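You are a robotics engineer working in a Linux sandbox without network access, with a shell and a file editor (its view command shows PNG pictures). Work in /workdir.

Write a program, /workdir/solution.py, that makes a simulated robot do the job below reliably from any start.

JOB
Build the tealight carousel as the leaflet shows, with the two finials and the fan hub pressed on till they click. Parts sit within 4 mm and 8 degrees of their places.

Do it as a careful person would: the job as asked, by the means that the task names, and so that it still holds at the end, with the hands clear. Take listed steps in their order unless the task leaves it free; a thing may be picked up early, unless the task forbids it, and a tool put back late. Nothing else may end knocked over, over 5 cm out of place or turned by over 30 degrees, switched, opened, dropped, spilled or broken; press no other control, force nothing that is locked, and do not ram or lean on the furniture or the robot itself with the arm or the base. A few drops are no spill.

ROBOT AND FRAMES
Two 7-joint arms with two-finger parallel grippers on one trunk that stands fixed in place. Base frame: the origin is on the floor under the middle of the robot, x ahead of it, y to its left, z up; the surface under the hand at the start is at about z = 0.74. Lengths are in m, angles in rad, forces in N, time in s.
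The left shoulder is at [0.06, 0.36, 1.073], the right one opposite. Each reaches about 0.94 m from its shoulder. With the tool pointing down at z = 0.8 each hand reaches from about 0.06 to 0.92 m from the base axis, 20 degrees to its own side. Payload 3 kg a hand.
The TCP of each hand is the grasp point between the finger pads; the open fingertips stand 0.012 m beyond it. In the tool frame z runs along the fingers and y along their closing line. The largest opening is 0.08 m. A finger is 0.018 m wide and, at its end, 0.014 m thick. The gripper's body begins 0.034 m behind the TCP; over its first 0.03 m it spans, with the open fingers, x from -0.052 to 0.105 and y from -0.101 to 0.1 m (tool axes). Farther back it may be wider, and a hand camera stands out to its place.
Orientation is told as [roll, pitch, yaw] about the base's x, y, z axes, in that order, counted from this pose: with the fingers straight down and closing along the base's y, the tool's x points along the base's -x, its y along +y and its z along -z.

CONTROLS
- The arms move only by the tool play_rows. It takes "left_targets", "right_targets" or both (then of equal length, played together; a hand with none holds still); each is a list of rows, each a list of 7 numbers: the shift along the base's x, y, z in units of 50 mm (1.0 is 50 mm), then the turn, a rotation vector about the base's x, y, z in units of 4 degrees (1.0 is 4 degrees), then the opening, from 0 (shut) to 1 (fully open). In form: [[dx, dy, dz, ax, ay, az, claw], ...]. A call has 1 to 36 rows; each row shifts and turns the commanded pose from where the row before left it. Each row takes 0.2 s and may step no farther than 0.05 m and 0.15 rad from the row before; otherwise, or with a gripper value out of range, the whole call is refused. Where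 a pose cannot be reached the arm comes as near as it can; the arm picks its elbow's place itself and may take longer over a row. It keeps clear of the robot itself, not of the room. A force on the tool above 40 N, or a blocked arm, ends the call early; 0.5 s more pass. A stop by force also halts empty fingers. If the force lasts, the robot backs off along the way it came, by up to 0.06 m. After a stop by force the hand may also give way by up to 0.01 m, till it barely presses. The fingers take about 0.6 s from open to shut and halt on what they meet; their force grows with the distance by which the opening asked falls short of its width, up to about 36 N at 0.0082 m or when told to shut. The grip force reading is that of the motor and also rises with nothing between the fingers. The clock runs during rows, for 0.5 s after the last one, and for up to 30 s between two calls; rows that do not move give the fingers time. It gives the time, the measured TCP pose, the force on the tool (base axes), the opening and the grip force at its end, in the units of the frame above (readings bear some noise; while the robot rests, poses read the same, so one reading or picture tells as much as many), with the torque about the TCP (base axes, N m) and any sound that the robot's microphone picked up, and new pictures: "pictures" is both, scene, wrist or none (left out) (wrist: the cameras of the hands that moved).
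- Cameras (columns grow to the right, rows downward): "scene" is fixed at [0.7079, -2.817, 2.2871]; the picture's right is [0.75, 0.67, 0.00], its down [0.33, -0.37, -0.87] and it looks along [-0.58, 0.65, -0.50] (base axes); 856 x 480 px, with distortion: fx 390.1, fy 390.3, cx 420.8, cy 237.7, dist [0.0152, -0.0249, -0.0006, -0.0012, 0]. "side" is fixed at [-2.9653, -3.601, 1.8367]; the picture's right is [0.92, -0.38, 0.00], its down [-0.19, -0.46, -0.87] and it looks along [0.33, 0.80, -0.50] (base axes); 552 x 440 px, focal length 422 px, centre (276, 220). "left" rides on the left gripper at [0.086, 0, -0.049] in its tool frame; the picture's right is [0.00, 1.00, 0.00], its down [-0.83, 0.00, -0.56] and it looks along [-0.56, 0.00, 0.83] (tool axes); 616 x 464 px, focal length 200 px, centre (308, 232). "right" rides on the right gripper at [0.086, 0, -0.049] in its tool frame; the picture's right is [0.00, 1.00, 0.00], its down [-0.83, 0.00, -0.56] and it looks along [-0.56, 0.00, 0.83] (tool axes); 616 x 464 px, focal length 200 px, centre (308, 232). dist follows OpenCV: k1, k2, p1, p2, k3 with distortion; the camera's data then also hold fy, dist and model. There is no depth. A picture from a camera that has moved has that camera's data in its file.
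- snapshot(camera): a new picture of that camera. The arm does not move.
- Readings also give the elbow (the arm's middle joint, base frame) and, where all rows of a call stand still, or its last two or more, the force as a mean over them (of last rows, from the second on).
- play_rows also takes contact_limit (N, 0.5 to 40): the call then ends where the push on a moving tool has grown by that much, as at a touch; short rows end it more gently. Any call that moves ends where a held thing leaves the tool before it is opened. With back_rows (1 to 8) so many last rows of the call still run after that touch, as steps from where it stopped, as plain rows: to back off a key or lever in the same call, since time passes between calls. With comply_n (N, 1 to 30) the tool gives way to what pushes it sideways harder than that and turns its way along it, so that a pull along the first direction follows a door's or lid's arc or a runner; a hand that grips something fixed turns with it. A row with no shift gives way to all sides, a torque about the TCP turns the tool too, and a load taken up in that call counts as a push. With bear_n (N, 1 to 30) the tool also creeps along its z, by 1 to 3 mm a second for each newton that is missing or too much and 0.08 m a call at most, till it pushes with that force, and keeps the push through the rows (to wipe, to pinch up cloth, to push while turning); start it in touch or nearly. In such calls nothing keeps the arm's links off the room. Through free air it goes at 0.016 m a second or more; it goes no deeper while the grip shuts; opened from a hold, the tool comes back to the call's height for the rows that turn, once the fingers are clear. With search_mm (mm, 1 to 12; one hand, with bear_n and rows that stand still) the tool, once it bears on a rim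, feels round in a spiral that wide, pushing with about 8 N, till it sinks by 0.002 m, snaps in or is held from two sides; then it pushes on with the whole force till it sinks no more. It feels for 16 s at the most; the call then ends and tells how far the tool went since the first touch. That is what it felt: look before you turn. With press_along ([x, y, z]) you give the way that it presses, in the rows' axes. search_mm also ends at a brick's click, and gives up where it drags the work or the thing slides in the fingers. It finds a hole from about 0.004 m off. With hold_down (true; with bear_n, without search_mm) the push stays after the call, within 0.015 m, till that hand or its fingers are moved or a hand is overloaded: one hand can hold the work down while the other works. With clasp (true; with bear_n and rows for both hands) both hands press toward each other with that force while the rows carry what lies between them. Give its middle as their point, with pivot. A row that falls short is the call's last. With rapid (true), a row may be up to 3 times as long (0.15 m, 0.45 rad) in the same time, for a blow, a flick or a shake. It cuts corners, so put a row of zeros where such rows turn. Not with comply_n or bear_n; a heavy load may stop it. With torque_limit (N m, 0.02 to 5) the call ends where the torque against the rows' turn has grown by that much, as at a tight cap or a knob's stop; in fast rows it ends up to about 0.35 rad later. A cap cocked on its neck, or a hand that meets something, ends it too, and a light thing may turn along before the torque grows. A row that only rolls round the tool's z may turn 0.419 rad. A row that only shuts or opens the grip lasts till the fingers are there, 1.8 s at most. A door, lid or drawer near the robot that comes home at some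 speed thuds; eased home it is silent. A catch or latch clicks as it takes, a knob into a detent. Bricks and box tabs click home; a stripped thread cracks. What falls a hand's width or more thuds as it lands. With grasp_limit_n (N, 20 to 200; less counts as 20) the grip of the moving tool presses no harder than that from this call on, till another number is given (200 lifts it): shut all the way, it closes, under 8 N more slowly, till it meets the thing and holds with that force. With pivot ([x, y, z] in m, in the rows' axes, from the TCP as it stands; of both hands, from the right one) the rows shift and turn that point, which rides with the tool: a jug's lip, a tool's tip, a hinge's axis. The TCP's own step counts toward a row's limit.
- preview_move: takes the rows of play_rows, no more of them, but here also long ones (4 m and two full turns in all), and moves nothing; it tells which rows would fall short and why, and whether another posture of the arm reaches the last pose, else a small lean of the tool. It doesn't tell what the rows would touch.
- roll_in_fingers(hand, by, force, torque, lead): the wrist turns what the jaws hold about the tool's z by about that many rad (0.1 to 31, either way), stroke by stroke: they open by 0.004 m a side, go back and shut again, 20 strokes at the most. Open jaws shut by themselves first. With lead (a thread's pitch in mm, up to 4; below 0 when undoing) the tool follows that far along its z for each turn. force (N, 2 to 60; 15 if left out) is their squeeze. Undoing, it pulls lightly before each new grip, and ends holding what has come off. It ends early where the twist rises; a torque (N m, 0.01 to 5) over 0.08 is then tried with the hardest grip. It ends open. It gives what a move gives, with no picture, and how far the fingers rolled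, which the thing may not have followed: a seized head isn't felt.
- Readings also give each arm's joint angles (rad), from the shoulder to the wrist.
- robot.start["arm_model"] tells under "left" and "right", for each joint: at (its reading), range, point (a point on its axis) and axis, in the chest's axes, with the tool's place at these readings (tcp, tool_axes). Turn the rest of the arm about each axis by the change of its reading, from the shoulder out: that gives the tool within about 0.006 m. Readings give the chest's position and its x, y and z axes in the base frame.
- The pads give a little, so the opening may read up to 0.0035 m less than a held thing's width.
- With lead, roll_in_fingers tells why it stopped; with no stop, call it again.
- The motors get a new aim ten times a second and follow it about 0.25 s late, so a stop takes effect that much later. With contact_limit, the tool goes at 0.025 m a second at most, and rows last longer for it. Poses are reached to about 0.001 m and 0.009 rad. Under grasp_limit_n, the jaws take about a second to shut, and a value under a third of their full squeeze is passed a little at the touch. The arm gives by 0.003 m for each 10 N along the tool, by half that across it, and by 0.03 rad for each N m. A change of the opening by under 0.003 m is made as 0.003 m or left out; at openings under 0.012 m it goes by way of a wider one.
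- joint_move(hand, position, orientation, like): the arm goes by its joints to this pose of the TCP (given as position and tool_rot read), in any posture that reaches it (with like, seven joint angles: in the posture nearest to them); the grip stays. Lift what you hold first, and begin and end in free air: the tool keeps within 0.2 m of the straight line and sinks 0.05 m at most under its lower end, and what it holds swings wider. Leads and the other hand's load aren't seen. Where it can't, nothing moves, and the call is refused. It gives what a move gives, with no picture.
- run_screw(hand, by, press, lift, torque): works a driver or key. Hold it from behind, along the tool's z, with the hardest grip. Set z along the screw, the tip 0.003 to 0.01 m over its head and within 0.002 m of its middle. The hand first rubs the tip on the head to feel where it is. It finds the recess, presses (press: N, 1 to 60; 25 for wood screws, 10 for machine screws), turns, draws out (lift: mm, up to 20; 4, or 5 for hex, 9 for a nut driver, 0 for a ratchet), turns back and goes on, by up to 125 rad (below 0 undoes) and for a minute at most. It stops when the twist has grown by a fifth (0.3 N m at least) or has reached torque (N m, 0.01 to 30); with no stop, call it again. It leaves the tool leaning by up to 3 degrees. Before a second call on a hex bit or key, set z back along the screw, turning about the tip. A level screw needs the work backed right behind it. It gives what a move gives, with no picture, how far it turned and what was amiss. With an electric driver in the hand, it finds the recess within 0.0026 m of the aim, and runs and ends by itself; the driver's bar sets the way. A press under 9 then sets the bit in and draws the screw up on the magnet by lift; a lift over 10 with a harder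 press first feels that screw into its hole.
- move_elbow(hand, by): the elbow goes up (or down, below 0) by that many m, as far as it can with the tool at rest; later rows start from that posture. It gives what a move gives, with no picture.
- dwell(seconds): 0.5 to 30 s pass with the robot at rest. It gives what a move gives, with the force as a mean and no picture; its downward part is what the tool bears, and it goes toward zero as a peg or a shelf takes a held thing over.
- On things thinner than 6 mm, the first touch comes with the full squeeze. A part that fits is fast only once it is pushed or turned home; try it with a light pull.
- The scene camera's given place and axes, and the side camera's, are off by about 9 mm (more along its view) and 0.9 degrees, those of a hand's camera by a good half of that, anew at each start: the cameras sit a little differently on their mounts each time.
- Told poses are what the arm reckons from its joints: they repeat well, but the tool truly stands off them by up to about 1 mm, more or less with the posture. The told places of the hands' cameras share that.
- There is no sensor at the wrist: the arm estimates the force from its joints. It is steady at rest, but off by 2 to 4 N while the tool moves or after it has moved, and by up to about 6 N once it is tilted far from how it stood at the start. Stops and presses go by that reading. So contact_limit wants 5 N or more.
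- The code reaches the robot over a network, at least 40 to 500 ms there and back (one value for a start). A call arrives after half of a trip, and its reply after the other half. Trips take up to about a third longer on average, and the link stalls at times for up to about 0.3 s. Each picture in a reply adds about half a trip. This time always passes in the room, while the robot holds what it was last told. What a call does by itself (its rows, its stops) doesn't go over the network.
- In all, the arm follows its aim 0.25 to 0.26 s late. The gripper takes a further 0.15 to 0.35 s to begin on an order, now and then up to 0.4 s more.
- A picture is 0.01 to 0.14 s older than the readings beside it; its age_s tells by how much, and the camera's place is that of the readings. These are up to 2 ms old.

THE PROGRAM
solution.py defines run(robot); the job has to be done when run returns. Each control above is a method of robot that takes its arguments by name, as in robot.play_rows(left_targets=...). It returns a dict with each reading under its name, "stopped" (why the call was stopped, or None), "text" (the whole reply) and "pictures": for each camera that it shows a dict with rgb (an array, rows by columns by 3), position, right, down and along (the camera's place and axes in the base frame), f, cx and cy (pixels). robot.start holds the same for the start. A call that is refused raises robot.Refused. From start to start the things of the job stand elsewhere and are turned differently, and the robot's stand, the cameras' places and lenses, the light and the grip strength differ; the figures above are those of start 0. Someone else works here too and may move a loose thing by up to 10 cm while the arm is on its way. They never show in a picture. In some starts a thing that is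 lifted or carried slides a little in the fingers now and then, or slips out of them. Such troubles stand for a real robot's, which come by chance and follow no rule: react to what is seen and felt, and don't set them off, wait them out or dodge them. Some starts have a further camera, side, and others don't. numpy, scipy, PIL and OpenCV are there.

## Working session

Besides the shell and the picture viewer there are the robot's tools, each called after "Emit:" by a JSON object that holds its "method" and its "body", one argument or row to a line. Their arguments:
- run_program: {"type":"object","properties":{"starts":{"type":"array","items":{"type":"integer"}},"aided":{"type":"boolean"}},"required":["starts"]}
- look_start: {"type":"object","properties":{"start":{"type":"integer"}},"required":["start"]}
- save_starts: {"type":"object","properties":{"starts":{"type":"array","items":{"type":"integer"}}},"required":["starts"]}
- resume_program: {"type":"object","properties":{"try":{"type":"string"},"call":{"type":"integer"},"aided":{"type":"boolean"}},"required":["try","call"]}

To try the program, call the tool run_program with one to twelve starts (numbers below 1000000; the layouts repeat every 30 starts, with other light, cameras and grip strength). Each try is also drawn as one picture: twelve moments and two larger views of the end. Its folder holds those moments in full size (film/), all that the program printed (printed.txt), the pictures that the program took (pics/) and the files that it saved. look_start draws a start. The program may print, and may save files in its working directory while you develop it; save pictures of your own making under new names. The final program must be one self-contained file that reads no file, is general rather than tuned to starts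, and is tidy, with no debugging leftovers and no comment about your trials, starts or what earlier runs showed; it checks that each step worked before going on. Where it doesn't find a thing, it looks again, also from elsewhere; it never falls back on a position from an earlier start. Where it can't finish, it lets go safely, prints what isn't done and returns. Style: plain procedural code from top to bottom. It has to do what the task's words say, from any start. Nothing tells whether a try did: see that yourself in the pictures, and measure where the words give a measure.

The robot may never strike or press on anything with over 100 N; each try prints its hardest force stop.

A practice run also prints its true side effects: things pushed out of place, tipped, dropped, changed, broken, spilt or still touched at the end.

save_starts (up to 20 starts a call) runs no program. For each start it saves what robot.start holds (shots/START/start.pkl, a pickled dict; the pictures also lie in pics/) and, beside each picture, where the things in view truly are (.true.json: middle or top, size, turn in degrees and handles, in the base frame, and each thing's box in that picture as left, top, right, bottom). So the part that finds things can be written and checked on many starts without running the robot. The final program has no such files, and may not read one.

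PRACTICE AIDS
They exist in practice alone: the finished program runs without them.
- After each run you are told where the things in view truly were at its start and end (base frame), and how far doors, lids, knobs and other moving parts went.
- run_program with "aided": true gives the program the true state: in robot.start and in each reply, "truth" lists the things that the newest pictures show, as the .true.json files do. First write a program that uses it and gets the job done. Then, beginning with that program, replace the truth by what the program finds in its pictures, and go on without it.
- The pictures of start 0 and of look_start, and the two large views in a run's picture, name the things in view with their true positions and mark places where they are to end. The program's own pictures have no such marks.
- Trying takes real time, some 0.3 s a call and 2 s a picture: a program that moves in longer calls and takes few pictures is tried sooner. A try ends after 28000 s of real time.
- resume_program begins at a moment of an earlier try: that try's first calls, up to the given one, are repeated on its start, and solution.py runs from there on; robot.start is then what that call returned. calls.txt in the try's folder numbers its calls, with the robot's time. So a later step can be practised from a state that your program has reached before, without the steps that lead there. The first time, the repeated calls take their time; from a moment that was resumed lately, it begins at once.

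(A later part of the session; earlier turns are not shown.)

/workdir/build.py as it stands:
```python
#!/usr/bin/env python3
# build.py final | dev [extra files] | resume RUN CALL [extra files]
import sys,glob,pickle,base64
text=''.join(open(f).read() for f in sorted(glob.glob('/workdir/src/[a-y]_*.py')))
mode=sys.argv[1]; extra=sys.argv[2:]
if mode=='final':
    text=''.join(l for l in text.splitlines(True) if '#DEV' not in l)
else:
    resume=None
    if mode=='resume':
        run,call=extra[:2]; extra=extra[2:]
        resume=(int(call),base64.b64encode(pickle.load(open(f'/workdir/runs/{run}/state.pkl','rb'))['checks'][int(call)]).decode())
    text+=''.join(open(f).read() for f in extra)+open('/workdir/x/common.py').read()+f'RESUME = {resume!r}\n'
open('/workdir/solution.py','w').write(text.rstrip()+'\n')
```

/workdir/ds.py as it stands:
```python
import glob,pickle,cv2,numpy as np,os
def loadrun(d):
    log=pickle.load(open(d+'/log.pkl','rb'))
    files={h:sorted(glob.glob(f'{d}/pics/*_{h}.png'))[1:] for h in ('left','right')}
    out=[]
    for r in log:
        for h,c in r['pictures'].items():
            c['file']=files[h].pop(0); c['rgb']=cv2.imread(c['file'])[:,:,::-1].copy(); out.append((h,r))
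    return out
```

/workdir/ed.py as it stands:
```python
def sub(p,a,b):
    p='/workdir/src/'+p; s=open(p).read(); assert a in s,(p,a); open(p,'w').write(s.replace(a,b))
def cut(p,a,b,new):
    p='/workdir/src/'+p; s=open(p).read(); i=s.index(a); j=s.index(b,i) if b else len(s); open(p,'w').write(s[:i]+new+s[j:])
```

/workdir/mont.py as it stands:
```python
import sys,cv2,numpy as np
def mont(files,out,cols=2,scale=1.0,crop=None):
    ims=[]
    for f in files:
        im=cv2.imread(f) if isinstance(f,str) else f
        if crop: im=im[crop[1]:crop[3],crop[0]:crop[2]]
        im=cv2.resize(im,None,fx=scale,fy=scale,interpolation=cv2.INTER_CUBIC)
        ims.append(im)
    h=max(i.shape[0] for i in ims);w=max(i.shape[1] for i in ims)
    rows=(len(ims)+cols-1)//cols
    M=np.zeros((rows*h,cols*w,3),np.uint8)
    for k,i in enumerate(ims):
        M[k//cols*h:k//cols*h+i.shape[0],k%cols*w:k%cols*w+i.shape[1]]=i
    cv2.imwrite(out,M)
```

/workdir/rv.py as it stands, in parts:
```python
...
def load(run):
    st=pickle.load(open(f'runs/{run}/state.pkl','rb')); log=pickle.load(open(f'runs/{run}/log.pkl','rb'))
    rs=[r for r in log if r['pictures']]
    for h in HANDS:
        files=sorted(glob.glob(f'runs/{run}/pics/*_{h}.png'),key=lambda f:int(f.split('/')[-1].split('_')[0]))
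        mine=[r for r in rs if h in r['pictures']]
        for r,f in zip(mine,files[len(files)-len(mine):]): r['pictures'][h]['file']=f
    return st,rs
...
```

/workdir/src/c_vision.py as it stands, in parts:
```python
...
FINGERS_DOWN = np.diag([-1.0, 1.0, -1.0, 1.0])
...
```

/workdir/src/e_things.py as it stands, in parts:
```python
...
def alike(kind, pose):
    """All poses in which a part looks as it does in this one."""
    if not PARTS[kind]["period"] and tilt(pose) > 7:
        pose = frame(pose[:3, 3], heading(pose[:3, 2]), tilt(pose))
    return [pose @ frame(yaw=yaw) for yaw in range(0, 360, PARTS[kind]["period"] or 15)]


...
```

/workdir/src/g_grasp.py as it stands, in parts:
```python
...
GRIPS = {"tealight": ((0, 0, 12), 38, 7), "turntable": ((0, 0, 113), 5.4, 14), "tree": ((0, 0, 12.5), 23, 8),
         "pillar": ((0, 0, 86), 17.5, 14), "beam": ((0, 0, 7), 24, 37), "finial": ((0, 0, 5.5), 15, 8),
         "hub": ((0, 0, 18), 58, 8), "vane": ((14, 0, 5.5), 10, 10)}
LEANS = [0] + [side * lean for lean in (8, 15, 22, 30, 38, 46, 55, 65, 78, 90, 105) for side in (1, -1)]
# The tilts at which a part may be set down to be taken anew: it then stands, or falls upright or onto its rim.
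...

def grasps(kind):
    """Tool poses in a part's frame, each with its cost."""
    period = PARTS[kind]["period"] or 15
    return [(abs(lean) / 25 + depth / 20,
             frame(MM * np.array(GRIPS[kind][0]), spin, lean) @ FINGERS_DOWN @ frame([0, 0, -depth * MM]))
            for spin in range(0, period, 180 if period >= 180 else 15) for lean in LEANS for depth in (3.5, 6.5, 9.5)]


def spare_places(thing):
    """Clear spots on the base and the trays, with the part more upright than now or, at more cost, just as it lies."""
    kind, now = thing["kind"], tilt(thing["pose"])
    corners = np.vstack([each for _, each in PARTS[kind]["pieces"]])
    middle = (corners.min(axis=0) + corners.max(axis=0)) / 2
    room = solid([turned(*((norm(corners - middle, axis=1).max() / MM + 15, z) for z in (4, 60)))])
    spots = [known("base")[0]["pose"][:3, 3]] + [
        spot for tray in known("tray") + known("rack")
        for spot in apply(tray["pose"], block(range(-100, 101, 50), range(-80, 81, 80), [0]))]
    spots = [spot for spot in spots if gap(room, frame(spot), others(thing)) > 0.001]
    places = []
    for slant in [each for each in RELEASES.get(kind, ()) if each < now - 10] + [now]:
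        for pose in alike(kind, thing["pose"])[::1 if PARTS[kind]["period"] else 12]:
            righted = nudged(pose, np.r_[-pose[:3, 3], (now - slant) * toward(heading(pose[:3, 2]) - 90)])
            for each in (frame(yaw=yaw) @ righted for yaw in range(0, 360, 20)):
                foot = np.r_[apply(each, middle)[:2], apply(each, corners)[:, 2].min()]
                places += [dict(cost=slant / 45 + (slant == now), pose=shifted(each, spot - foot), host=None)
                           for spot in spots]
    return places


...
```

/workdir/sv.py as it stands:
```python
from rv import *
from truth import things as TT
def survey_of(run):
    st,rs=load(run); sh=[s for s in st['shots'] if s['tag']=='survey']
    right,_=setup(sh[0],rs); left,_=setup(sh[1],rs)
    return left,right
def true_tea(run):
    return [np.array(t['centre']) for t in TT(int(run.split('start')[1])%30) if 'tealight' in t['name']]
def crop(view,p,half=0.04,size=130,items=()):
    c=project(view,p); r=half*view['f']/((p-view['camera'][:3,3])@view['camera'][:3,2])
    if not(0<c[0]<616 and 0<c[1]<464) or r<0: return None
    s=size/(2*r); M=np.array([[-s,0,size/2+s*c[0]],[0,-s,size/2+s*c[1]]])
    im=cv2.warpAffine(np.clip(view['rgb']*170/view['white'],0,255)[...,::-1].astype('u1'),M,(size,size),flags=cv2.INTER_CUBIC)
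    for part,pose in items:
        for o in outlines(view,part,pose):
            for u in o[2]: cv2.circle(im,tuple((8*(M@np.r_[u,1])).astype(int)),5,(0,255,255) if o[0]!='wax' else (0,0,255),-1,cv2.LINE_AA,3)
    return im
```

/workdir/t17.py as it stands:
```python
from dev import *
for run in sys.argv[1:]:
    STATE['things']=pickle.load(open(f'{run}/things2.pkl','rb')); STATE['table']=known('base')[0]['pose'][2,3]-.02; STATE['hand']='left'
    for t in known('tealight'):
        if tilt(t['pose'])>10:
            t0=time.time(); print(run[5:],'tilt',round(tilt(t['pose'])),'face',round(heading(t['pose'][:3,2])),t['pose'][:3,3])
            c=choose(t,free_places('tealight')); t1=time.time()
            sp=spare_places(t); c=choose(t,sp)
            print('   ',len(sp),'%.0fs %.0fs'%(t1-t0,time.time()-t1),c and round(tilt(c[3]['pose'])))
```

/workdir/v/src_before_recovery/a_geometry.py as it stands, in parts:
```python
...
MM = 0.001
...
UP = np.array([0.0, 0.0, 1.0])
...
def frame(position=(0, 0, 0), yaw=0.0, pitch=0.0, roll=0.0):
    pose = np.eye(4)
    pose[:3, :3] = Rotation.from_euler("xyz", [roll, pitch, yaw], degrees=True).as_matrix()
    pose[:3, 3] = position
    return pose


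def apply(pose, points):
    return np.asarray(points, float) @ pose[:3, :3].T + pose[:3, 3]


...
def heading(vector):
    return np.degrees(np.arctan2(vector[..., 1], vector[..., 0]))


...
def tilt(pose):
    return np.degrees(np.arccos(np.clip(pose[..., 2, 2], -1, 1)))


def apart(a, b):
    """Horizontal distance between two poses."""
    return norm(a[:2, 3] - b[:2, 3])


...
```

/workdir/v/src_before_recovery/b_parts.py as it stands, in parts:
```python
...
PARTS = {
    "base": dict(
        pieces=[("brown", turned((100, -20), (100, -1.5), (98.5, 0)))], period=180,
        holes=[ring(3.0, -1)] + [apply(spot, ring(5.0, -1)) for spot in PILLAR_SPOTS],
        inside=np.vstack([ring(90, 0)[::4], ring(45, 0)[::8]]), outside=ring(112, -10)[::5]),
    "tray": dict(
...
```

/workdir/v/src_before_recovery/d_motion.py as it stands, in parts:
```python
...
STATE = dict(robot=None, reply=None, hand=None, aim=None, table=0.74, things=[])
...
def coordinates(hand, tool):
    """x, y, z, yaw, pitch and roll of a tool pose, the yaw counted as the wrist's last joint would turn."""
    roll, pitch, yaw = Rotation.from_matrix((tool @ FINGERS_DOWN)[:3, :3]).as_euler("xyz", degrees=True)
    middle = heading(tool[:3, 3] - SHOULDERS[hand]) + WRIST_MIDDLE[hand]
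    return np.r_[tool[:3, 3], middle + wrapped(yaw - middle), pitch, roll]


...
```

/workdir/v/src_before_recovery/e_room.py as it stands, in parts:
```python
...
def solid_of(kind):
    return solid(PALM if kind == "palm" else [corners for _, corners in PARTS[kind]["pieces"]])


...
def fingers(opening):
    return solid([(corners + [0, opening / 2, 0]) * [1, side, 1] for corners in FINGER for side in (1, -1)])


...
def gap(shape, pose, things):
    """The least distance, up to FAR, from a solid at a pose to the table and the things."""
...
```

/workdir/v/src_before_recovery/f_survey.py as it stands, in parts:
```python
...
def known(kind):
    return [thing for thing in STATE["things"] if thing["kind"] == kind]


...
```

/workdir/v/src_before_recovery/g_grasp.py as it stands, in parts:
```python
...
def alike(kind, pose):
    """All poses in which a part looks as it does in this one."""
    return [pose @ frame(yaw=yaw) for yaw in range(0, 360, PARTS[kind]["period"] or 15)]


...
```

```bash
cd /workdir; cat > t18.py <<'E'
from dev import *
from scipy.optimize import differential_evolution
def clear(tool,things,op=.05):
    g={}
    for n,sh,m in (('f',fingers(op),.0014),('p',solid_of('palm'),.005)):
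        for o in things:
            g[n,o['kind']]=min(g.get((n,o['kind']),1),gap(sh,tool,[o])-m)
    return g
for run,k in [a.split(':') for a in sys.argv[1:]]:
    STATE['things']=pickle.load(open(f'{run}/things2.pkl','rb')); STATE['table']=known('base')[0]['pose'][2,3]-.02; STATE['hand']='left'
    t=known('tealight')[int(k)]; L=known('leaflet')[0]['pose']; R=known('rack')[0]['pose']
    c=apply(t['pose'],[0,0,.0075])
    print('centre in leaflet frame',1000*apply(inv(L),c),'rack frame',1000*apply(inv(R),c),'face',heading((inv(L)@t['pose'])[:3,2]))
    near=[o for o in STATE['things'] if o['kind'] in('leaflet','rack','vane','beam','base') and apart(o['pose'],t['pose'])<.25]
    p0=alike('tealight',t['pose'])[0]
    for dmax in (9.5,13,16):
      for s0 in (0,180):
        def tool(x): return p0@frame(MM*np.array([0,0,x[3]]),x[0],x[1])@FINGERS_DOWN@frame([0,0,-x[2]*MM])
        def f(x):
            T=tool(x); return -min(clear(T,near).values())+0.001*max(0,180-tilt(T)-60)
        r=differential_evolution(f,[(s0-50,s0+50),(-140,20) if s0==0 else (-20,140),(3.5,dmax),(4,12)],popsize=8,maxiter=14,seed=0,polish=False)
        g=clear(tool(r.x),near)
        print(dmax,'%.1f'%(-r.fun*1000),r.x.round(1),coordinates('left',tool(r.x))[3:].round(),[(k,round(v*1000,1)) for k,v in sorted(g.items(),key=lambda kv:kv[1])[:3]])
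E
(python3 t18.py runs/017_start35:3 > v/o1 & python3 t18.py runs/017_start41:3 > v/o2; wait); cat v/o1 v/o2 | sed 's/np.float64//g'
```

```text
centre in leaflet frame [-15.2  200.43  19.06] rack frame [171.   -64.87   1.06] face -4.630353736102772
9.5 4.5 [  7.2 -99.1   9.3   6. ] [-6. -7.  7.] [(('f', 'rack'), (4.5)), (('p', 'beam'), (4.6)), (('p', 'leaflet'), (4.7))]
9.5 1.3 [185.7 123.1   9.2   8.9] [-188.   31.   -7.] [(('p', 'beam'), (1.3)), (('p', 'leaflet'), (2.6)), (('f', 'rack'), (2.9))]
13 5.8 [  9.5 -99.7  12.4   8.6] [-6. -8. 10.] [(('p', 'leaflet'), (5.8)), (('f', 'rack'), (5.9)), (('p', 'beam'), (6.3))]
13 3.1 [186.5 122.9  12.   10.8] [-189.   31.   -8.] [(('p', 'beam'), (3.1)), (('p', 'leaflet'), (3.2)), (('f', 'rack'), (3.7))]
16 7.2 [  14.2 -101.1   15.7   11.4] [-7. -9. 14.] [(('p', 'beam'), (7.2)), (('p', 'leaflet'), (7.2)), (('f', 'rack'), (7.7))]
16 3.9 [185.4 123.   14.2  11.9] [-188.   31.   -6.] [(('p', 'beam'), (3.9)), (('p', 'leaflet'), (4.1)), (('p', 'vane'), (4.3))]
centre in leaflet frame [-52.37 116.96  18.88] rack frame [ 130.67 -140.98    0.88] face -84.10923887255822
9.5 5.5 [ 21.7 -40.2   9.3  11.8] [-70.   4.  15.] [(('f', 'rack'), (5.5)), (('p', 'leaflet'), (5.6)), (('p', 'base'), (6.0))]
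9.5 5.4 [202.7  40.6   9.5  11.8] [111.  -3. -16.] [(('p', 'base'), (5.4)), (('f', 'rack'), (5.8)), (('f', 'base'), (6.0))]
13 8.2 [ 23.9 -43.5  12.8  11.8] [-69.   0.  17.] [(('p', 'base'), (8.2)), (('f', 'rack'), (8.2)), (('f', 'base'), (9.1))]
13 8.2 [203.5  43.6  12.6  11.5] [110.   0. -17.] [(('f', 'rack'), (8.2)), (('p', 'base'), (8.3)), (('f', 'base'), (8.9))]
16 8.9 [ 26.5 -46.8  15.9  11.6] [-69.  -4.  19.] [(('p', 'base'), (8.9)), (('f', 'rack'), (8.9)), (('p', 'beam'), (9.2))]
16 8.8 [206.1  47.1  16.   10.4] [111.   4. -18.] [(('f', 'rack'), (8.8)), (('p', 'base'), (8.9)), (('f', 'base'), (9.6))]
```

```bash
cd /workdir; python3 - <<'E'
from ed import *
cut('g_grasp.py','def grasps(','def spare_places','''def grasps(kind, tumbled):
    """Tool poses in a part's frame, each with its cost; more of them for a part that has fallen over."""
    period = PARTS[kind]["period"] or 15
    return [(abs(lean) / 25 + depth / 20 + lower / 20,
             frame(MM * (GRIPS[kind][0] - lower * UP), spin, lean) @ FINGERS_DOWN @ frame([0, 0, -depth * MM]))
            for spin in range(0, period, 180 if period >= 180 else 15)
            for lean in (range(-135, 136, 5) if tumbled else LEANS) for depth in (3.5, 6.5, 9.5)
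            for lower in ((0, 3, 6) if tumbled and kind == "tealight" else (0,))]


''')
sub('g_grasp.py','grasps(kind):\n        for hand','grasps(kind, tilt(thing["pose"]) > 10):\n        for hand')
sub('g_grasp.py','LEANS = [0] + [side * lean for lean in (8, 15, 22, 30, 38, 46, 55, 65, 78, 90, 105) for side in (1, -1)]','LEANS = [0] + [side * lean for lean in (8, 15, 22, 30, 38, 46, 55, 65) for side in (1, -1)]')
sub('g_grasp.py','[::1 if PARTS[kind]["period"] else 12]','[::1 if PARTS[kind]["period"] else 24]')
sub('e_things.py','''    if not PARTS[kind]["period"] and tilt(pose) > 7:
        pose = frame(pose[:3, 3], heading(pose[:3, 2]), tilt(pose))
    return [pose @ frame(yaw=yaw) for yaw in range(0, 360, PARTS[kind]["period"] or 15)]''','''    if not PARTS[kind]["period"] and tilt(pose) > 7:
        return [frame(pose[:3, 3], heading(pose[:3, 2]), tilt(pose)) @ frame(yaw=yaw) for yaw in np.arange(0, 360, 7.5)]
    return [pose @ frame(yaw=yaw) for yaw in range(0, 360, PARTS[kind]["period"] or 15)]''')
E
(python3 t17.py runs/017_start3? > v/o1 & python3 t17.py runs/017_start4[017] > v/o2; wait); cat v/o1 v/o2 | sed -E 's/([0-9]\.[0-9]{2})[0-9]+/\1/g' | cut -c1-150
```

```text
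017_start34 tilt 92 face -179 [0.43 0.15 0.76]
choose tealight inf
choose tealight 4.22 right [0.41, 0.14, 0.76, 180.74, 46.50, 0.0] [0.49, -0.38, 0.77, 40.74, -30.0, -0.0]
    540 0s 1s 15
017_start35 tilt 92 face -178 [0.33 0.33 0.76]
choose tealight inf
choose tealight 4.63 right [0.31, 0.32, 0.76, 181.98, 47.30, 0.0] [0.39, -0.18, 0.77, 61.98, -30.0, 0.0]
    540 0s 0s 15
017_start35 tilt 92 face -5 [0.65 0.36 0.76]
choose tealight inf
choose tealight 8.56 left [0.65, 0.35, 0.76, -5.85, -7.97, 7.56] [0.39, -0.18, 0.78, -104.54, -8.06, 0.0]
    540 0s 5s 92
017_start36 tilt 90 face -90 [0.45 0.15 0.76]
choose tealight inf
choose tealight 4.83 left [0.45, 0.13, 0.76, -89.91, 29.53, 0.0] [0.43, -0.17, 0.78, -49.91, -30.0, 0.0]
    540 0s 1s 30
017_start39 tilt 54 face -89 [0.51 0.19 0.75]
choose tealight inf
choose tealight 2.54 left [0.51, 0.17, 0.76, -89.26, 33.91, 0.0] [0.52, 0.05, 0.77, -69.26, -20.0, 0.0]
    432 9s 1s 0
017_start40 tilt 92 face -178 [0.28 0.34 0.76]
choose tealight inf
choose tealight 4.57 right [0.26, 0.34, 0.76, 181.92, 46.97, 0.0] [0.42, 0.10, 0.78, 101.92, -15.0, 0.0]
    900 0s 1s 30
017_start41 tilt 45 face -91 [0.5  0.24 0.75]
choose tealight 1.67 left [0.50, 0.22, 0.76, -69.99, 43.30, 14.62] [0.60, 0.03, 0.77, -75.10, 0.0, 0.0]
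choose tealight 1.52 left [0.50, 0.22, 0.76, -81.08, 39.78, 6.92] [0.66, 0.08, 0.77, -50.82, -5.0, -0.0]
    432 1s 0s 0
017_start41 tilt 46 face -87 [0.78 0.26 0.75]
choose tealight inf
choose tealight 3.53 left [0.78, 0.24, 0.76, -68.06, 8.47, 16.18] [0.66, 0.08, 0.78, -66.53, -20.0, 0.0]
    432 3s 3s 15
017_start47 tilt 55 face -90 [0.42 0.28 0.75]
choose tealight 2.21 left [0.41, 0.26, 0.76, -89.75, 54.85, -0.0] [0.62, 0.17, 0.77, -62.77, 0.0, 0.0]
choose tealight 2.03 left [0.41, 0.27, 0.76, -89.75, 49.85, -0.0] [0.56, 0.13, 0.77, -69.75, -5.0, -0.0]
    432 1s 1s 0
```

```bash
cd /workdir; sed -i 's/^    say("setback".*//' src/h_job.py; ./build.py dev; python3 -m py_compile solution.py; python3 -m pyflakes solution.py 2>/dev/null | head
```

```text
(no output)
```

Emit:
{"method": "run_program", "body": {
  "starts": [65,70,71,66,62,63,67,68]
}}

```text
start 65: the program ran to its end; ended at 2493 s after 1155 calls; force stops 3, the hardest at 41 N; side effects: carousel tip0 on the floor; picture: runs/018_start65/film.png
truly, at the start (base frame, m): carousel base middle [0.527, 0.151, 0.75], turned -85.0 degrees; carousel turntable middle [0.579, -0.17, 0.817], turned -91.0 degrees; green wooden tree middle [0.464, -0.103, 0.778], turned -91.0 degrees; green wooden tree middle [0.548, -0.275, 0.768], turned -88.0 degrees; green wooden tree middle [0.461, -0.209, 0.778], turned -91.0 degrees; turned pillar middle [0.612, -0.013, 0.808], turned -91.0 degrees; turned pillar middle [0.611, -0.069, 0.808], turned -91.0 degrees; cross beam middle [0.488, 0.383, 0.772], turned 0.0 degrees; fan vane middle [0.368, 0.479, 0.775], turned 90.0 degrees; fan vane middle [0.416, 0.479, 0.775], turned 90.0 degrees; fan vane middle [0.464, 0.479, 0.775],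 turned 90.0 degrees; fan vane middle [0.512, 0.479, 0.775], turned 90.0 degrees; fan vane middle [0.56, 0.479, 0.775], turned 90.0 degrees; fan vane middle [0.608, 0.479, 0.775], turned 90.0 degrees; cream tealight middle [0.32, 0.326, 0.759], turned -88.0 degrees; cream tealight middle [0.453, 0.322, 0.766], turned -90.0 degrees
truly, at the end (base frame, m): carousel base middle [0.465, 0.125, 0.75], turned -119.0 degrees; carousel turntable middle [0.493, 0.014, 0.822], turned 162.0 degrees; green wooden tree middle [0.511, -0.005, 0.793], turned -70.0 degrees; green wooden tree middle [0.467, -0.063, 0.769], turned 168.0 degrees; green wooden tree middle [0.426, -0.038, 0.769], turned -145.0 degrees; turned pillar middle [0.569, -0.011, 0.808], turned 161.0 degrees; turned pillar middle [0.426, 0.051, 0.811], turned -106.0 degrees; cross beam middle [0.495, 0.009, 0.859], turned 151.0 degrees; fan vane middle [0.436, 0.023, 0.918], turned 160.0 degrees; fan vane middle [0.447, -0.042, 0.908], turned -141.0 degrees; fan vane middle [0.55, 0.043, 0.914], turned 40.0 degrees; fan vane middle [0.561, -0.022, 0.903], turned -19.0 degrees; fan vane middle [0.509, -0.065, 0.9], turned -80.0 degrees; fan vane middle [0.487, 0.066, 0.921], turned 100.0 degrees; cream tealight middle [0.537, 0.14, 0.761], turned 96.0 degrees; cream tealight middle [0.439, 0.193, 0.761], turned -154.0 degrees
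setback tealight at call 152 shunt
setback tealight at call 183 shunt
setback tealight at call 233 shunt
setback tealight at call 265 shunt
Not done: tealight, turntable, tree, pillar, beam, finial, hub, vane

start 70: the program ran to its end; ended at 4317 s after 1611 calls; force stops 6, the hardest at 62 N; side effects: carousel base on the floor; carousel tree0 on the floor; carousel tree1 on the floor; carousel pillar0 on the floor; carousel tip1 on the floor; carousel light1 on the floor; picture: runs/018_start70/film.png
truly, at the start (base frame, m): carousel base middle [0.428, 0.109, 0.75], turned -81.0 degrees; carousel turntable middle [0.52, -0.215, 0.817], turned -90.0 degrees; green wooden tree middle [0.403, -0.203, 0.778], turned -90.0 degrees; green wooden tree middle [0.403, -0.256, 0.778], turned -90.0 degrees; turned pillar middle [0.55, -0.057, 0.808], turned -90.0 degrees; turned pillar middle [0.55, -0.113, 0.808], turned -90.0 degrees; cross beam middle [0.437, 0.335, 0.772], turned 0.0 degrees; fan vane middle [0.316, 0.43, 0.775], turned 90.0 degrees; fan vane middle [0.364, 0.43, 0.775], turned 90.0 degrees; fan vane middle [0.412, 0.431, 0.775], turned 90.0 degrees; fan vane middle [0.46, 0.431, 0.775], turned 90.0 degrees; fan vane middle [0.508, 0.431, 0.775], turned 90.0 degrees; fan vane middle [0.556, 0.431, 0.775], turned 90.0 degrees; cream tealight middle [0.269, 0.342, 0.759], turned 93.0 degrees; cream tealight middle [0.402, 0.274, 0.766], turned -90.0 degrees; cream tealight middle [0.472, 0.274, 0.766], turned -90.0 degrees
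truly, at the end (base frame, m): carousel base middle [0.331, 0.147, 0.01], turned -31.0 degrees; carousel turntable middle [0.164, 0.135, 0.688], turned -134.0 degrees; green wooden tree middle [0.163, 0.412, 0.011], turned -84.0 degrees; green wooden tree middle [-0.087, 0.825, 0.011], turned 76.0 degrees; green wooden tree middle [0.076, 0.078, 0.156], turned -14.0 degrees; turned pillar middle [-0.102, 0.422, 0.009], turned 170.0 degrees; turned pillar middle [0.223, -0.006, 0.055], turned -5.0 degrees; cross beam middle [0.17, 0.136, 0.744], turned -82.0 degrees; fan vane middle [0.197, 0.073, 0.775], turned -70.0 degrees; fan vane middle [0.132, 0.084, 0.783], turned -130.0 degrees; fan vane middle [0.217, 0.187, 0.772], turned 50.0 degrees; fan vane middle [0.152, 0.199, 0.779], turned 110.0 degrees; fan vane middle [0.24, 0.124, 0.77], turned -10.0 degrees; fan vane middle [0.109, 0.148, 0.785], turned 170.0 degrees; cream tealight middle [0.198, -0.083, 0.065], turned 66.0 degrees; cream tealight middle [0.076, 0.15, 0.065], turned -149.0 degrees
setback tealight at call 163 shunt
setback beam at call 457 
setback beam at call 570 
setback tealight at call 972 shunt
setback tealight at call 1088 shunt
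setback tealight at call 1217 
Not done: tealight, turntable, tree, pillar, beam, finial, hub, vane

start 71: the program ran to its end; ended at 3784 s after 1359 calls; force stops 1, the hardest at 43 N; side effects: none; picture: runs/018_start71/film.png
truly, at the start (base frame, m): carousel base middle [0.666, 0.086, 0.75], turned -90.0 degrees; carousel turntable middle [0.73, -0.229, 0.817], turned -91.0 degrees; green wooden tree middle [0.614, -0.163, 0.778], turned -91.0 degrees; green wooden tree middle [0.613, -0.216, 0.778], turned -91.0 degrees; green wooden tree middle [0.613, -0.269, 0.778], turned -91.0 degrees; turned pillar middle [0.762, -0.072, 0.808], turned -91.0 degrees; turned pillar middle [0.762, -0.128, 0.808], turned -91.0 degrees; cross beam middle [0.647, 0.342, 0.772], turned 3.0 degrees; fan vane middle [0.522, 0.431, 0.775], turned 93.0 degrees; fan vane middle [0.57, 0.434, 0.775], turned 93.0 degrees; fan vane middle [0.618, 0.436, 0.775], turned 93.0 degrees; fan vane middle [0.665, 0.439, 0.775], turned 93.0 degrees; fan vane middle [0.713, 0.442, 0.775], turned 93.0 degrees; fan vane middle [0.761, 0.444, 0.775], turned 93.0 degrees; cream tealight middle [0.504, 0.234, 0.758], turned 103.0 degrees; cream tealight middle [0.626, 0.259, 0.766], turned -71.0 degrees
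truly, at the end (base frame, m): carousel base middle [0.895, 0.141, 0.75], turned 124.0 degrees; carousel turntable middle [0.895, 0.141, 0.819], turned 158.0 degrees; green wooden tree middle [0.884, 0.15, 0.789], turned 54.0 degrees; green wooden tree middle [0.919, -0.032, 0.751], turned -96.0 degrees; green wooden tree middle [0.907, 0.17, 0.794], turned -115.0 degrees; turned pillar middle [0.94, 0.075, 0.81], turned 89.0 degrees; turned pillar middle [0.85, 0.207, 0.81], turned 134.0 degrees; cross beam middle [0.895, 0.141, 0.861], turned 124.0 degrees; fan vane middle [0.522, 0.431, 0.775], turned 93.0 degrees; fan vane middle [0.884, 0.074, 0.908], turned -100.0 degrees; fan vane middle [0.947, 0.097, 0.908], turned -40.0 degrees; fan vane middle [0.959, 0.162, 0.909], turned 20.0 degrees; fan vane middle [0.663, 0.027, 0.75], turned 116.0 degrees; fan vane middle [0.761, 0.445, 0.775], turned 93.0 degrees; cream tealight middle [0.875, 0.07, 0.761], turned -32.0 degrees; cream tealight middle [0.916, 0.212, 0.761], turned 127.0 degrees
setback tealight at call 154 shunt
setback beam at call 485 
setback beam at call 597 
setback vane at call 810 
setback vane at call 914 
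Not done: tealight, turntable, tree, pillar, beam, finial, hub, vane

start 66: the program ran to its end; ended at 2624 s after 1060 calls; force stops 0; side effects: none; picture: runs/018_start66/film.png
truly, at the start (base frame, m): carousel base middle [0.519, 0.015, 0.75], turned -91.0 degrees; carousel turntable middle [0.57, -0.315, 0.817], turned -90.0 degrees; green wooden tree middle [0.453, -0.25, 0.778], turned -90.0 degrees; green wooden tree middle [0.453, -0.303, 0.778], turned -90.0 degrees; green wooden tree middle [0.508, -0.424, 0.768], turned 147.0 degrees; turned pillar middle [0.6, -0.157, 0.808], turned -90.0 degrees; turned pillar middle [0.6, -0.213, 0.808], turned -90.0 degrees; cross beam middle [0.493, 0.246, 0.772], turned -1.0 degrees; fan vane middle [0.375, 0.344, 0.775], turned 89.0 degrees; fan vane middle [0.423, 0.343, 0.775], turned 89.0 degrees; fan vane middle [0.471, 0.342, 0.775], turned 89.0 degrees; fan vane middle [0.519, 0.342, 0.775], turned 89.0 degrees; fan vane middle [0.567, 0.341, 0.775], turned 89.0 degrees; fan vane middle [0.615, 0.34, 0.775], turned 89.0 degrees; cream tealight middle [0.367, 0.181, 0.766], turned 24.0 degrees; cream tealight middle [0.45, 0.139, 0.759], turned 0.0 degrees
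truly, at the end (base frame, m): carousel base middle [0.404, 0.095, 0.75], turned -98.0 degrees; carousel turntable middle [0.712, 0.448, 0.804], turned -168.0 degrees; green wooden tree middle [0.784, 0.481, 0.751], turned 168.0 degrees; green wooden tree middle [0.693, 0.456, 0.752], turned -28.0 degrees; green wooden tree middle [0.766, 0.404, 0.751], turned -15.0 degrees; turned pillar middle [0.415, 0.175, 0.81], turned -64.0 degrees; turned pillar middle [0.393, 0.016, 0.81], turned -87.0 degrees; cross beam middle [0.692, 0.419, 0.79], turned -31.0 degrees; fan vane middle [0.556, 0.291, 0.772], turned -91.0 degrees; fan vane middle [0.725, 0.522, 0.89], turned 175.0 degrees; fan vane middle [0.801, 0.52, 0.782], turned 3.0 degrees; fan vane middle [0.818, 0.482, 0.83], turned -34.0 degrees; fan vane middle [0.743, 0.557, 0.785], turned 117.0 degrees; fan vane middle [0.708, 0.557, 0.836], turned 145.0 degrees; cream tealight middle [0.342, 0.056, 0.761], turned 3.0 degrees; cream tealight middle [0.454, 0.04, 0.761], turned -17.0 degrees
setback tealight at call 73 
setback tealight at call 174 shunt
Not done: tealight, turntable, tree, pillar, beam, finial, hub, vane

start 62: the program ran to its end; ended at 600 s after 304 calls; force stops 0; side effects: none; picture: runs/018_start62/film.png
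truly, at the start (base frame, m): carousel base middle [0.514, 0.026, 0.75], turned -90.0 degrees; carousel turntable middle [0.57, -0.315, 0.817], turned -90.0 degrees; green wooden tree middle [0.453, -0.25, 0.778], turned -90.0 degrees; green wooden tree middle [0.503, -0.423, 0.768], turned -179.0 degrees; green wooden tree middle [0.42, -0.429, 0.768], turned -170.0 degrees; turned pillar middle [0.6, -0.157, 0.808], turned -90.0 degrees; turned pillar middle [0.6, -0.213, 0.808], turned -90.0 degrees; cross beam middle [0.488, 0.233, 0.772], turned 0.0 degrees; fan vane middle [0.368, 0.329, 0.775], turned 90.0 degrees; fan vane middle [0.416, 0.329, 0.775], turned 90.0 degrees; fan vane middle [0.464, 0.329, 0.775], turned 90.0 degrees; fan vane middle [0.512, 0.329, 0.775], turned 90.0 degrees; fan vane middle [0.56, 0.329, 0.775], turned 90.0 degrees; fan vane middle [0.608, 0.329, 0.775], turned 90.0 degrees; cream tealight middle [0.345, 0.217, 0.766], turned -169.0 degrees; cream tealight middle [0.453, 0.172, 0.766], turned -90.0 degrees
truly, at the end (base frame, m): carousel base middle [0.518, 0.028, 0.75], turned -93.0 degrees; carousel turntable middle [0.57, -0.315, 0.817], turned -89.0 degrees; green wooden tree middle [0.453, -0.25, 0.778], turned -90.0 degrees; green wooden tree middle [0.503, -0.423, 0.768], turned -179.0 degrees; green wooden tree middle [0.42, -0.429, 0.768], turned -170.0 degrees; turned pillar middle [0.6, -0.157, 0.808], turned -90.0 degrees; turned pillar middle [0.6, -0.213, 0.808], turned -90.0 degrees; cross beam middle [0.488, 0.233, 0.772], turned 0.0 degrees; fan vane middle [0.368, 0.329, 0.775], turned 90.0 degrees; fan vane middle [0.416, 0.329, 0.775], turned 90.0 degrees; fan vane middle [0.464, 0.329, 0.775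], turned 90.0 degrees; fan vane middle [0.56, 0.329, 0.775], turned 90.0 degrees; fan vane middle [0.608, 0.329, 0.775], turned 90.0 degrees; cream tealight middle [0.464, 0.078, 0.761], turned -178.0 degrees; cream tealight middle [0.572, -0.022, 0.761], turned -84.0 degrees; cream tealight middle [0.459, -0.017, 0.761], turned -124.0 degrees
setback tealight at call 105 
setback turntable at call 211 
Not done: tealight, turntable, tree, pillar, beam, finial, hub, vane

start 63: the program ran to its end; ended at 1159 s after 596 calls; force stops 0; side effects: none; picture: runs/018_start63/film.png
truly, at the start (base frame, m): carousel base middle [0.623, -0.007, 0.75], turned -88.0 degrees; carousel turntable middle [0.681, -0.32, 0.817], turned -91.0 degrees; green wooden tree middle [0.565, -0.253, 0.778], turned -91.0 degrees; green wooden tree middle [0.542, -0.405, 0.768], turned -138.0 degrees; green wooden tree middle [0.618, -0.429, 0.768], turned -25.0 degrees; turned pillar middle [0.714, -0.163, 0.808], turned -91.0 degrees; turned pillar middle [0.713, -0.219, 0.808], turned -91.0 degrees; cross beam middle [0.588, 0.233, 0.772], turned 0.0 degrees; fan vane middle [0.468, 0.329, 0.775], turned 90.0 degrees; fan vane middle [0.516, 0.329, 0.775], turned 90.0 degrees; fan vane middle [0.564, 0.329, 0.775], turned 90.0 degrees; fan vane middle [0.612, 0.329, 0.775], turned 90.0 degrees; fan vane middle [0.66, 0.329, 0.775], turned 90.0 degrees; fan vane middle [0.708, 0.329, 0.775], turned 90.0 degrees; cream tealight middle [0.44, 0.16, 0.766], turned 93.0 degrees; cream tealight middle [0.447, 0.231, 0.766], turned 49.0 degrees
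truly, at the end (base frame, m): carousel base middle [0.624, -0.011, 0.75], turned -90.0 degrees; carousel turntable middle [0.624, -0.011, 0.819], turned -89.0 degrees; green wooden tree middle [0.64, -0.037, 0.794], turned 178.0 degrees; green wooden tree middle [0.639, 0.017, 0.794], turned -133.0 degrees; green wooden tree middle [0.593, -0.011, 0.794], turned 81.0 degrees; turned pillar middle [0.624, -0.091, 0.81], turned -79.0 degrees; turned pillar middle [0.625, 0.069, 0.81], turned -93.0 degrees; cross beam middle [0.624, -0.01, 0.861], turned -91.0 degrees; fan vane middle [0.624, -0.078, 0.909], turned -90.0 degrees; fan vane middle [0.682, -0.044, 0.909], turned -30.0 degrees; fan vane middle [0.566, 0.023, 0.909], turned 150.0 degrees; fan vane middle [0.566, -0.044, 0.909], turned -150.0 degrees; fan vane middle [0.624, 0.056, 0.909], turned 90.0 degrees; fan vane middle [0.682, 0.023, 0.909], turned 30.0 degrees; cream tealight middle [0.682, 0.036, 0.761], turned 93.0 degrees; cream tealight middle [0.566, -0.058, 0.761], turned 17.0 degrees
setback tealight at call 155 shunt
The carousel is built.

start 67: the program ran to its end; ended at 1352 s after 684 calls; force stops 0; side effects: none; picture: runs/018_start67/film.png
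truly, at the start (base frame, m): carousel base middle [0.537, 0.119, 0.75], turned -93.0 degrees; carousel turntable middle [0.62, -0.215, 0.817], turned -90.0 degrees; green wooden tree middle [0.503, -0.15, 0.778], turned -90.0 degrees; green wooden tree middle [0.503, -0.203, 0.778], turned -90.0 degrees; green wooden tree middle [0.438, -0.307, 0.768], turned 45.0 degrees; turned pillar middle [0.65, -0.057, 0.808], turned -90.0 degrees; turned pillar middle [0.65, -0.113, 0.808], turned -90.0 degrees; cross beam middle [0.547, 0.362, 0.772], turned 6.0 degrees; fan vane middle [0.418, 0.445, 0.775], turned 96.0 degrees; fan vane middle [0.466, 0.45, 0.775], turned 96.0 degrees; fan vane middle [0.513, 0.455, 0.775], turned 96.0 degrees; fan vane middle [0.561, 0.46, 0.775], turned 96.0 degrees; fan vane middle [0.609, 0.465, 0.775], turned 96.0 degrees; fan vane middle [0.657, 0.469, 0.775], turned 96.0 degrees; cream tealight middle [0.457, 0.272, 0.766], turned 113.0 degrees; cream tealight middle [0.518, 0.298, 0.766], turned -84.0 degrees
truly, at the end (base frame, m): carousel base middle [0.538, 0.119, 0.75], turned -94.0 degrees; carousel turntable middle [0.538, 0.119, 0.819], turned -97.0 degrees; green wooden tree middle [0.557, 0.143, 0.794], turned 100.0 degrees; green wooden tree middle [0.55, 0.09, 0.794], turned 26.0 degrees; green wooden tree middle [0.507, 0.123, 0.794], turned 114.0 degrees; turned pillar middle [0.543, 0.199, 0.81], turned -80.0 degrees; turned pillar middle [0.533, 0.039, 0.81], turned -80.0 degrees; cross beam middle [0.538, 0.119, 0.861], turned -94.0 degrees; fan vane middle [0.593, 0.08, 0.908], turned -35.0 degrees; fan vane middle [0.478, 0.091, 0.909], turned -155.0 degrees; fan vane middle [0.484, 0.157, 0.909], turned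 145.0 degrees; fan vane middle [0.545, 0.185, 0.909], turned 85.0 degrees; fan vane middle [0.599, 0.147, 0.909], turned 25.0 degrees; fan vane middle [0.532, 0.052, 0.909], turned -95.0 degrees; cream tealight middle [0.598, 0.163, 0.761], turned 110.0 degrees; cream tealight middle [0.479, 0.074, 0.761], turned -110.0 degrees
setback tealight at call 154 shunt
Not done: vane

start 68: the program ran to its end; ended at 2235 s after 1005 calls; force stops 3, the hardest at 47 N; side effects: carousel vane1 on the floor; picture: runs/018_start68/film.png
truly, at the start (base frame, m): carousel base middle [0.652, 0.106, 0.75], turned -89.0 degrees; carousel turntable middle [0.67, -0.215, 0.817], turned -90.0 degrees; green wooden tree middle [0.506, -0.302, 0.768], turned -93.0 degrees; green wooden tree middle [0.553, -0.203, 0.778], turned -90.0 degrees; green wooden tree middle [0.55, -0.326, 0.768], turned -147.0 degrees; turned pillar middle [0.7, -0.057, 0.808], turned -90.0 degrees; turned pillar middle [0.7, -0.113, 0.808], turned -90.0 degrees; cross beam middle [0.591, 0.349, 0.772], turned 1.0 degrees; fan vane middle [0.469, 0.442, 0.775], turned 91.0 degrees; fan vane middle [0.517, 0.443, 0.775], turned 91.0 degrees; fan vane middle [0.565, 0.444, 0.775], turned 91.0 degrees; fan vane middle [0.613, 0.445, 0.775], turned 91.0 degrees; fan vane middle [0.661, 0.446, 0.775], turned 91.0 degrees; fan vane middle [0.709, 0.447, 0.775], turned 91.0 degrees; cream tealight middle [0.461, 0.276, 0.766], turned 36.0 degrees; cream tealight middle [0.558, 0.287, 0.766], turned -89.0 degrees
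truly, at the end (base frame, m): carousel base middle [0.469, 0.026, 0.75], turned -82.0 degrees; carousel turntable middle [0.453, 0.025, 0.83], turned -147.0 degrees; green wooden tree middle [0.437, -0.002, 0.813], turned 90.0 degrees; green wooden tree middle [0.475, 0.023, 0.796], turned 66.0 degrees; green wooden tree middle [0.433, 0.051, 0.807], turned -91.0 degrees; turned pillar middle [0.431, 0.104, 0.823], turned -72.0 degrees; turned pillar middle [0.483, -0.05, 0.811], turned -66.0 degrees; cross beam middle [0.466, 0.03, 0.871], turned -75.0 degrees; fan vane middle [0.416, 0.032, 0.935], turned -176.0 degrees; fan vane middle [-0.012, -0.342, 0.01], turned -108.0 degrees; fan vane middle [0.443, 0.091, 0.92], turned 125.0 degrees; fan vane middle [0.543, 0.04, 0.894], turned 3.0 degrees; fan vane middle [0.506, 0.095, 0.899], turned 67.0 degrees; fan vane middle [0.517, -0.02, 0.909], turned -57.0 degrees; cream tealight middle [0.531, -0.013, 0.761], turned 63.0 degrees; cream tealight middle [0.517, 0.081, 0.761], turned -79.0 degrees
setback vane at call 562 
Not done: tealight, turntable, tree, pillar, beam, finial, hub, vane
```

```bash
cd /workdir; for s in 65 66 68 67 62; do echo == $s; awk '/^  #/{n=$1} /^forget|^support|^searched|^SAY/{print n, $0}' runs/018_start$s/notes.txt | sed -E "s/\{'hub.*tealight': ([0-9])\}/t\1/; s/([0-9]\.[0-9]{3})[0-9]+/\1/g" | cut -c1-90 | awk 'NR>2' | grep -v "^#[0-9]* SAY" | head -22; done
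```

```text
== 65
#152 forget tealight [0.399, -0.179, 0.777] False
#152 searched [0.395, -0.194, 0.775] 0 t3
#168 searched [0.386, -0.290, 0.759] 3 t4
#183 forget tealight [0.397, -0.181, 0.793] False
#195 searched [0.394, -0.190, 0.805] 4 t4
#225 forget tealight [0.327, 0.325, 0.758] False
#242 searched [0.312, 0.324, 0.757] 3 t4
#265 forget tealight [0.397, -0.181, 0.772] False
#277 searched [0.395, -0.190, 0.784] 4 t4
#717 forget vane [0.508, 0.139, 0.908] True
#717 forget vane [0.527, 0.130, 0.908] True
#717 forget tealight [0.588, 0.106, 0.752] True
#717 forget tealight [0.465, 0.192, 0.752] True
#717 searched [0.527, 0.149, 0.759] 4 t2
#730 forget tree [0.496, 0.146, 0.774] True
#730 searched [0.607, 0.149, 0.759] 4 t2
#743 searched [0.387, 0.149, 0.759] 4 t3
#756 forget tealight [0.471, 0.193, 0.768] False
#756 searched [0.607, -0.070, 0.759] 4 t2
#771 searched [0.607, 0.369, 0.759] 4 t3
#785 searched [0.387, -0.070, 0.759] 4 t3
#800 searched [0.387, 0.369, 0.759] 4 t3
== 66
#73 forget tealight [0.696, 0.294, 0.74] False
#85 searched [0.696, 0.294, 0.755] 4 t4
#174 forget tealight [0.519, 0.019, 0.772] False
#186 searched [0.519, 0.009, 0.783] 4 t4
#620 forget vane [0.503, 0.029, 0.909] True
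#620 forget vane [0.500, 0.008, 0.908] True
#620 forget tealight [0.464, 0.064, 0.752] True
#620 searched [0.519, 0.014, 0.759] 4 t3
#633 searched [0.599, 0.014, 0.759] 4 t4
#646 support base 0.59 [40.01, 20.405, 0.0, 0.0, 0.0, 0.393]
#646 forget tree [0.577, 0.060, 0.774] True
#646 forget tree [0.528, 0.038, 0.775] True
#646 forget tree [0.572, 0.007, 0.775] True
#646 forget turntable [0.559, 0.035, 0.760] True
#646 forget hub [0.558, 0.037, 0.882] True
#646 forget vane [0.562, 0.057, 0.908] True
#646 forget vane [0.579, 0.044, 0.906] True
#646 forget vane [0.576, 0.023, 0.906] True
#646 forget vane [0.556, 0.015, 0.907] True
#646 forget tealight [0.615, -0.015, 0.752] True
#646 forget tealight [0.463, 0.063, 0.762] False
#646 searched [0.379, 0.014, 0.759] 4 t2
== 68
#562 forget vane [0.665, 0.097, 0.908] True
#574 forget vane [0.665, 0.118, 0.908] True
#574 searched [0.708, 0.074, 0.916] 4 t4
#585 forget vane [0.628, 0.117, 0.907] True
#585 forget vane [0.648, 0.086, 0.908] True
#585 searched [0.732, 0.106, 0.760] 2 t4
#598 searched [0.732, -0.113, 0.760] 4 t4
#613 forget hub [0.648, 0.107, 0.882] True
#613 forget vane [0.646, 0.128, 0.907] True
#613 forget vane [0.629, 0.096, 0.907] True
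#613 forget vane [0.629, 0.096, 0.907] True
#613 forget tealight [0.709, 0.155, 0.753] True
#613 forget vane [0.606, 0.324, 0.725] False
#613 searched [0.512, 0.106, 0.760] 4 t3
#626 searched [0.732, 0.326, 0.760] 4 t3
#640 searched [0.512, -0.113, 0.760] 4 t3
#655 searched [0.512, 0.326, 0.760] 4 t4
#669 searched [0.732, -0.333, 0.760] 4 t4
#682 searched [0.512, -0.333, 0.760] 4 t4
#696 forget pillar [0.651, 0.026, 0.759] True
#696 searched [0.732, 0.546, 0.760] 4 t4
#709 searched [0.512, 0.546, 0.760] 4 t4
== 67
#154 forget tealight [0.537, 0.117, 0.760] False
#166 searched [0.537, 0.117, 0.775] 4 t4
#618 forget vane [0.553, 0.107, 0.908] True
#618 searched [0.537, 0.118, 0.759] 4 t4
#631 searched [0.617, 0.118, 0.759] 4 t4
#644 forget vane [0.39, 0.004, 0.762] False
#644 searched [0.537, 0.118, 0.759] 4 t4
#657 searched [0.617, 0.118, 0.759] 4 t4
#670 forget vane [0.386, -0.005, 0.742] False
#670 searched [0.537, 0.118, 0.759] 4 t4
#683 searched [0.617, 0.118, 0.759] 4 t4
== 62
#105 forget tealight [0.493, -0.048, 0.795] False
#105 searched [0.493, -0.049, 0.81] 0 t3
#121 searched [0.594, 0.026, 0.760] 4 t4
#211 forget turntable [0.570, -0.315, 0.842] False
#223 forget tealight [0.457, 0.074, 0.753] True
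#223 searched [0.573, -0.312, 0.851] 4 t3
#236 searched [0.594, -0.413, 0.760] 4 t3
#249 searched [0.594, -0.193, 0.760] 4 t3
#262 searched [0.374, -0.413, 0.760] 4 t3
#274 searched [0.374, -0.193, 0.760] 4 t4
#289 searched [0.514, 0.026, 0.760] 4 t4
#302 searched [0.514, 0.026, 0.760] 4 t4
```

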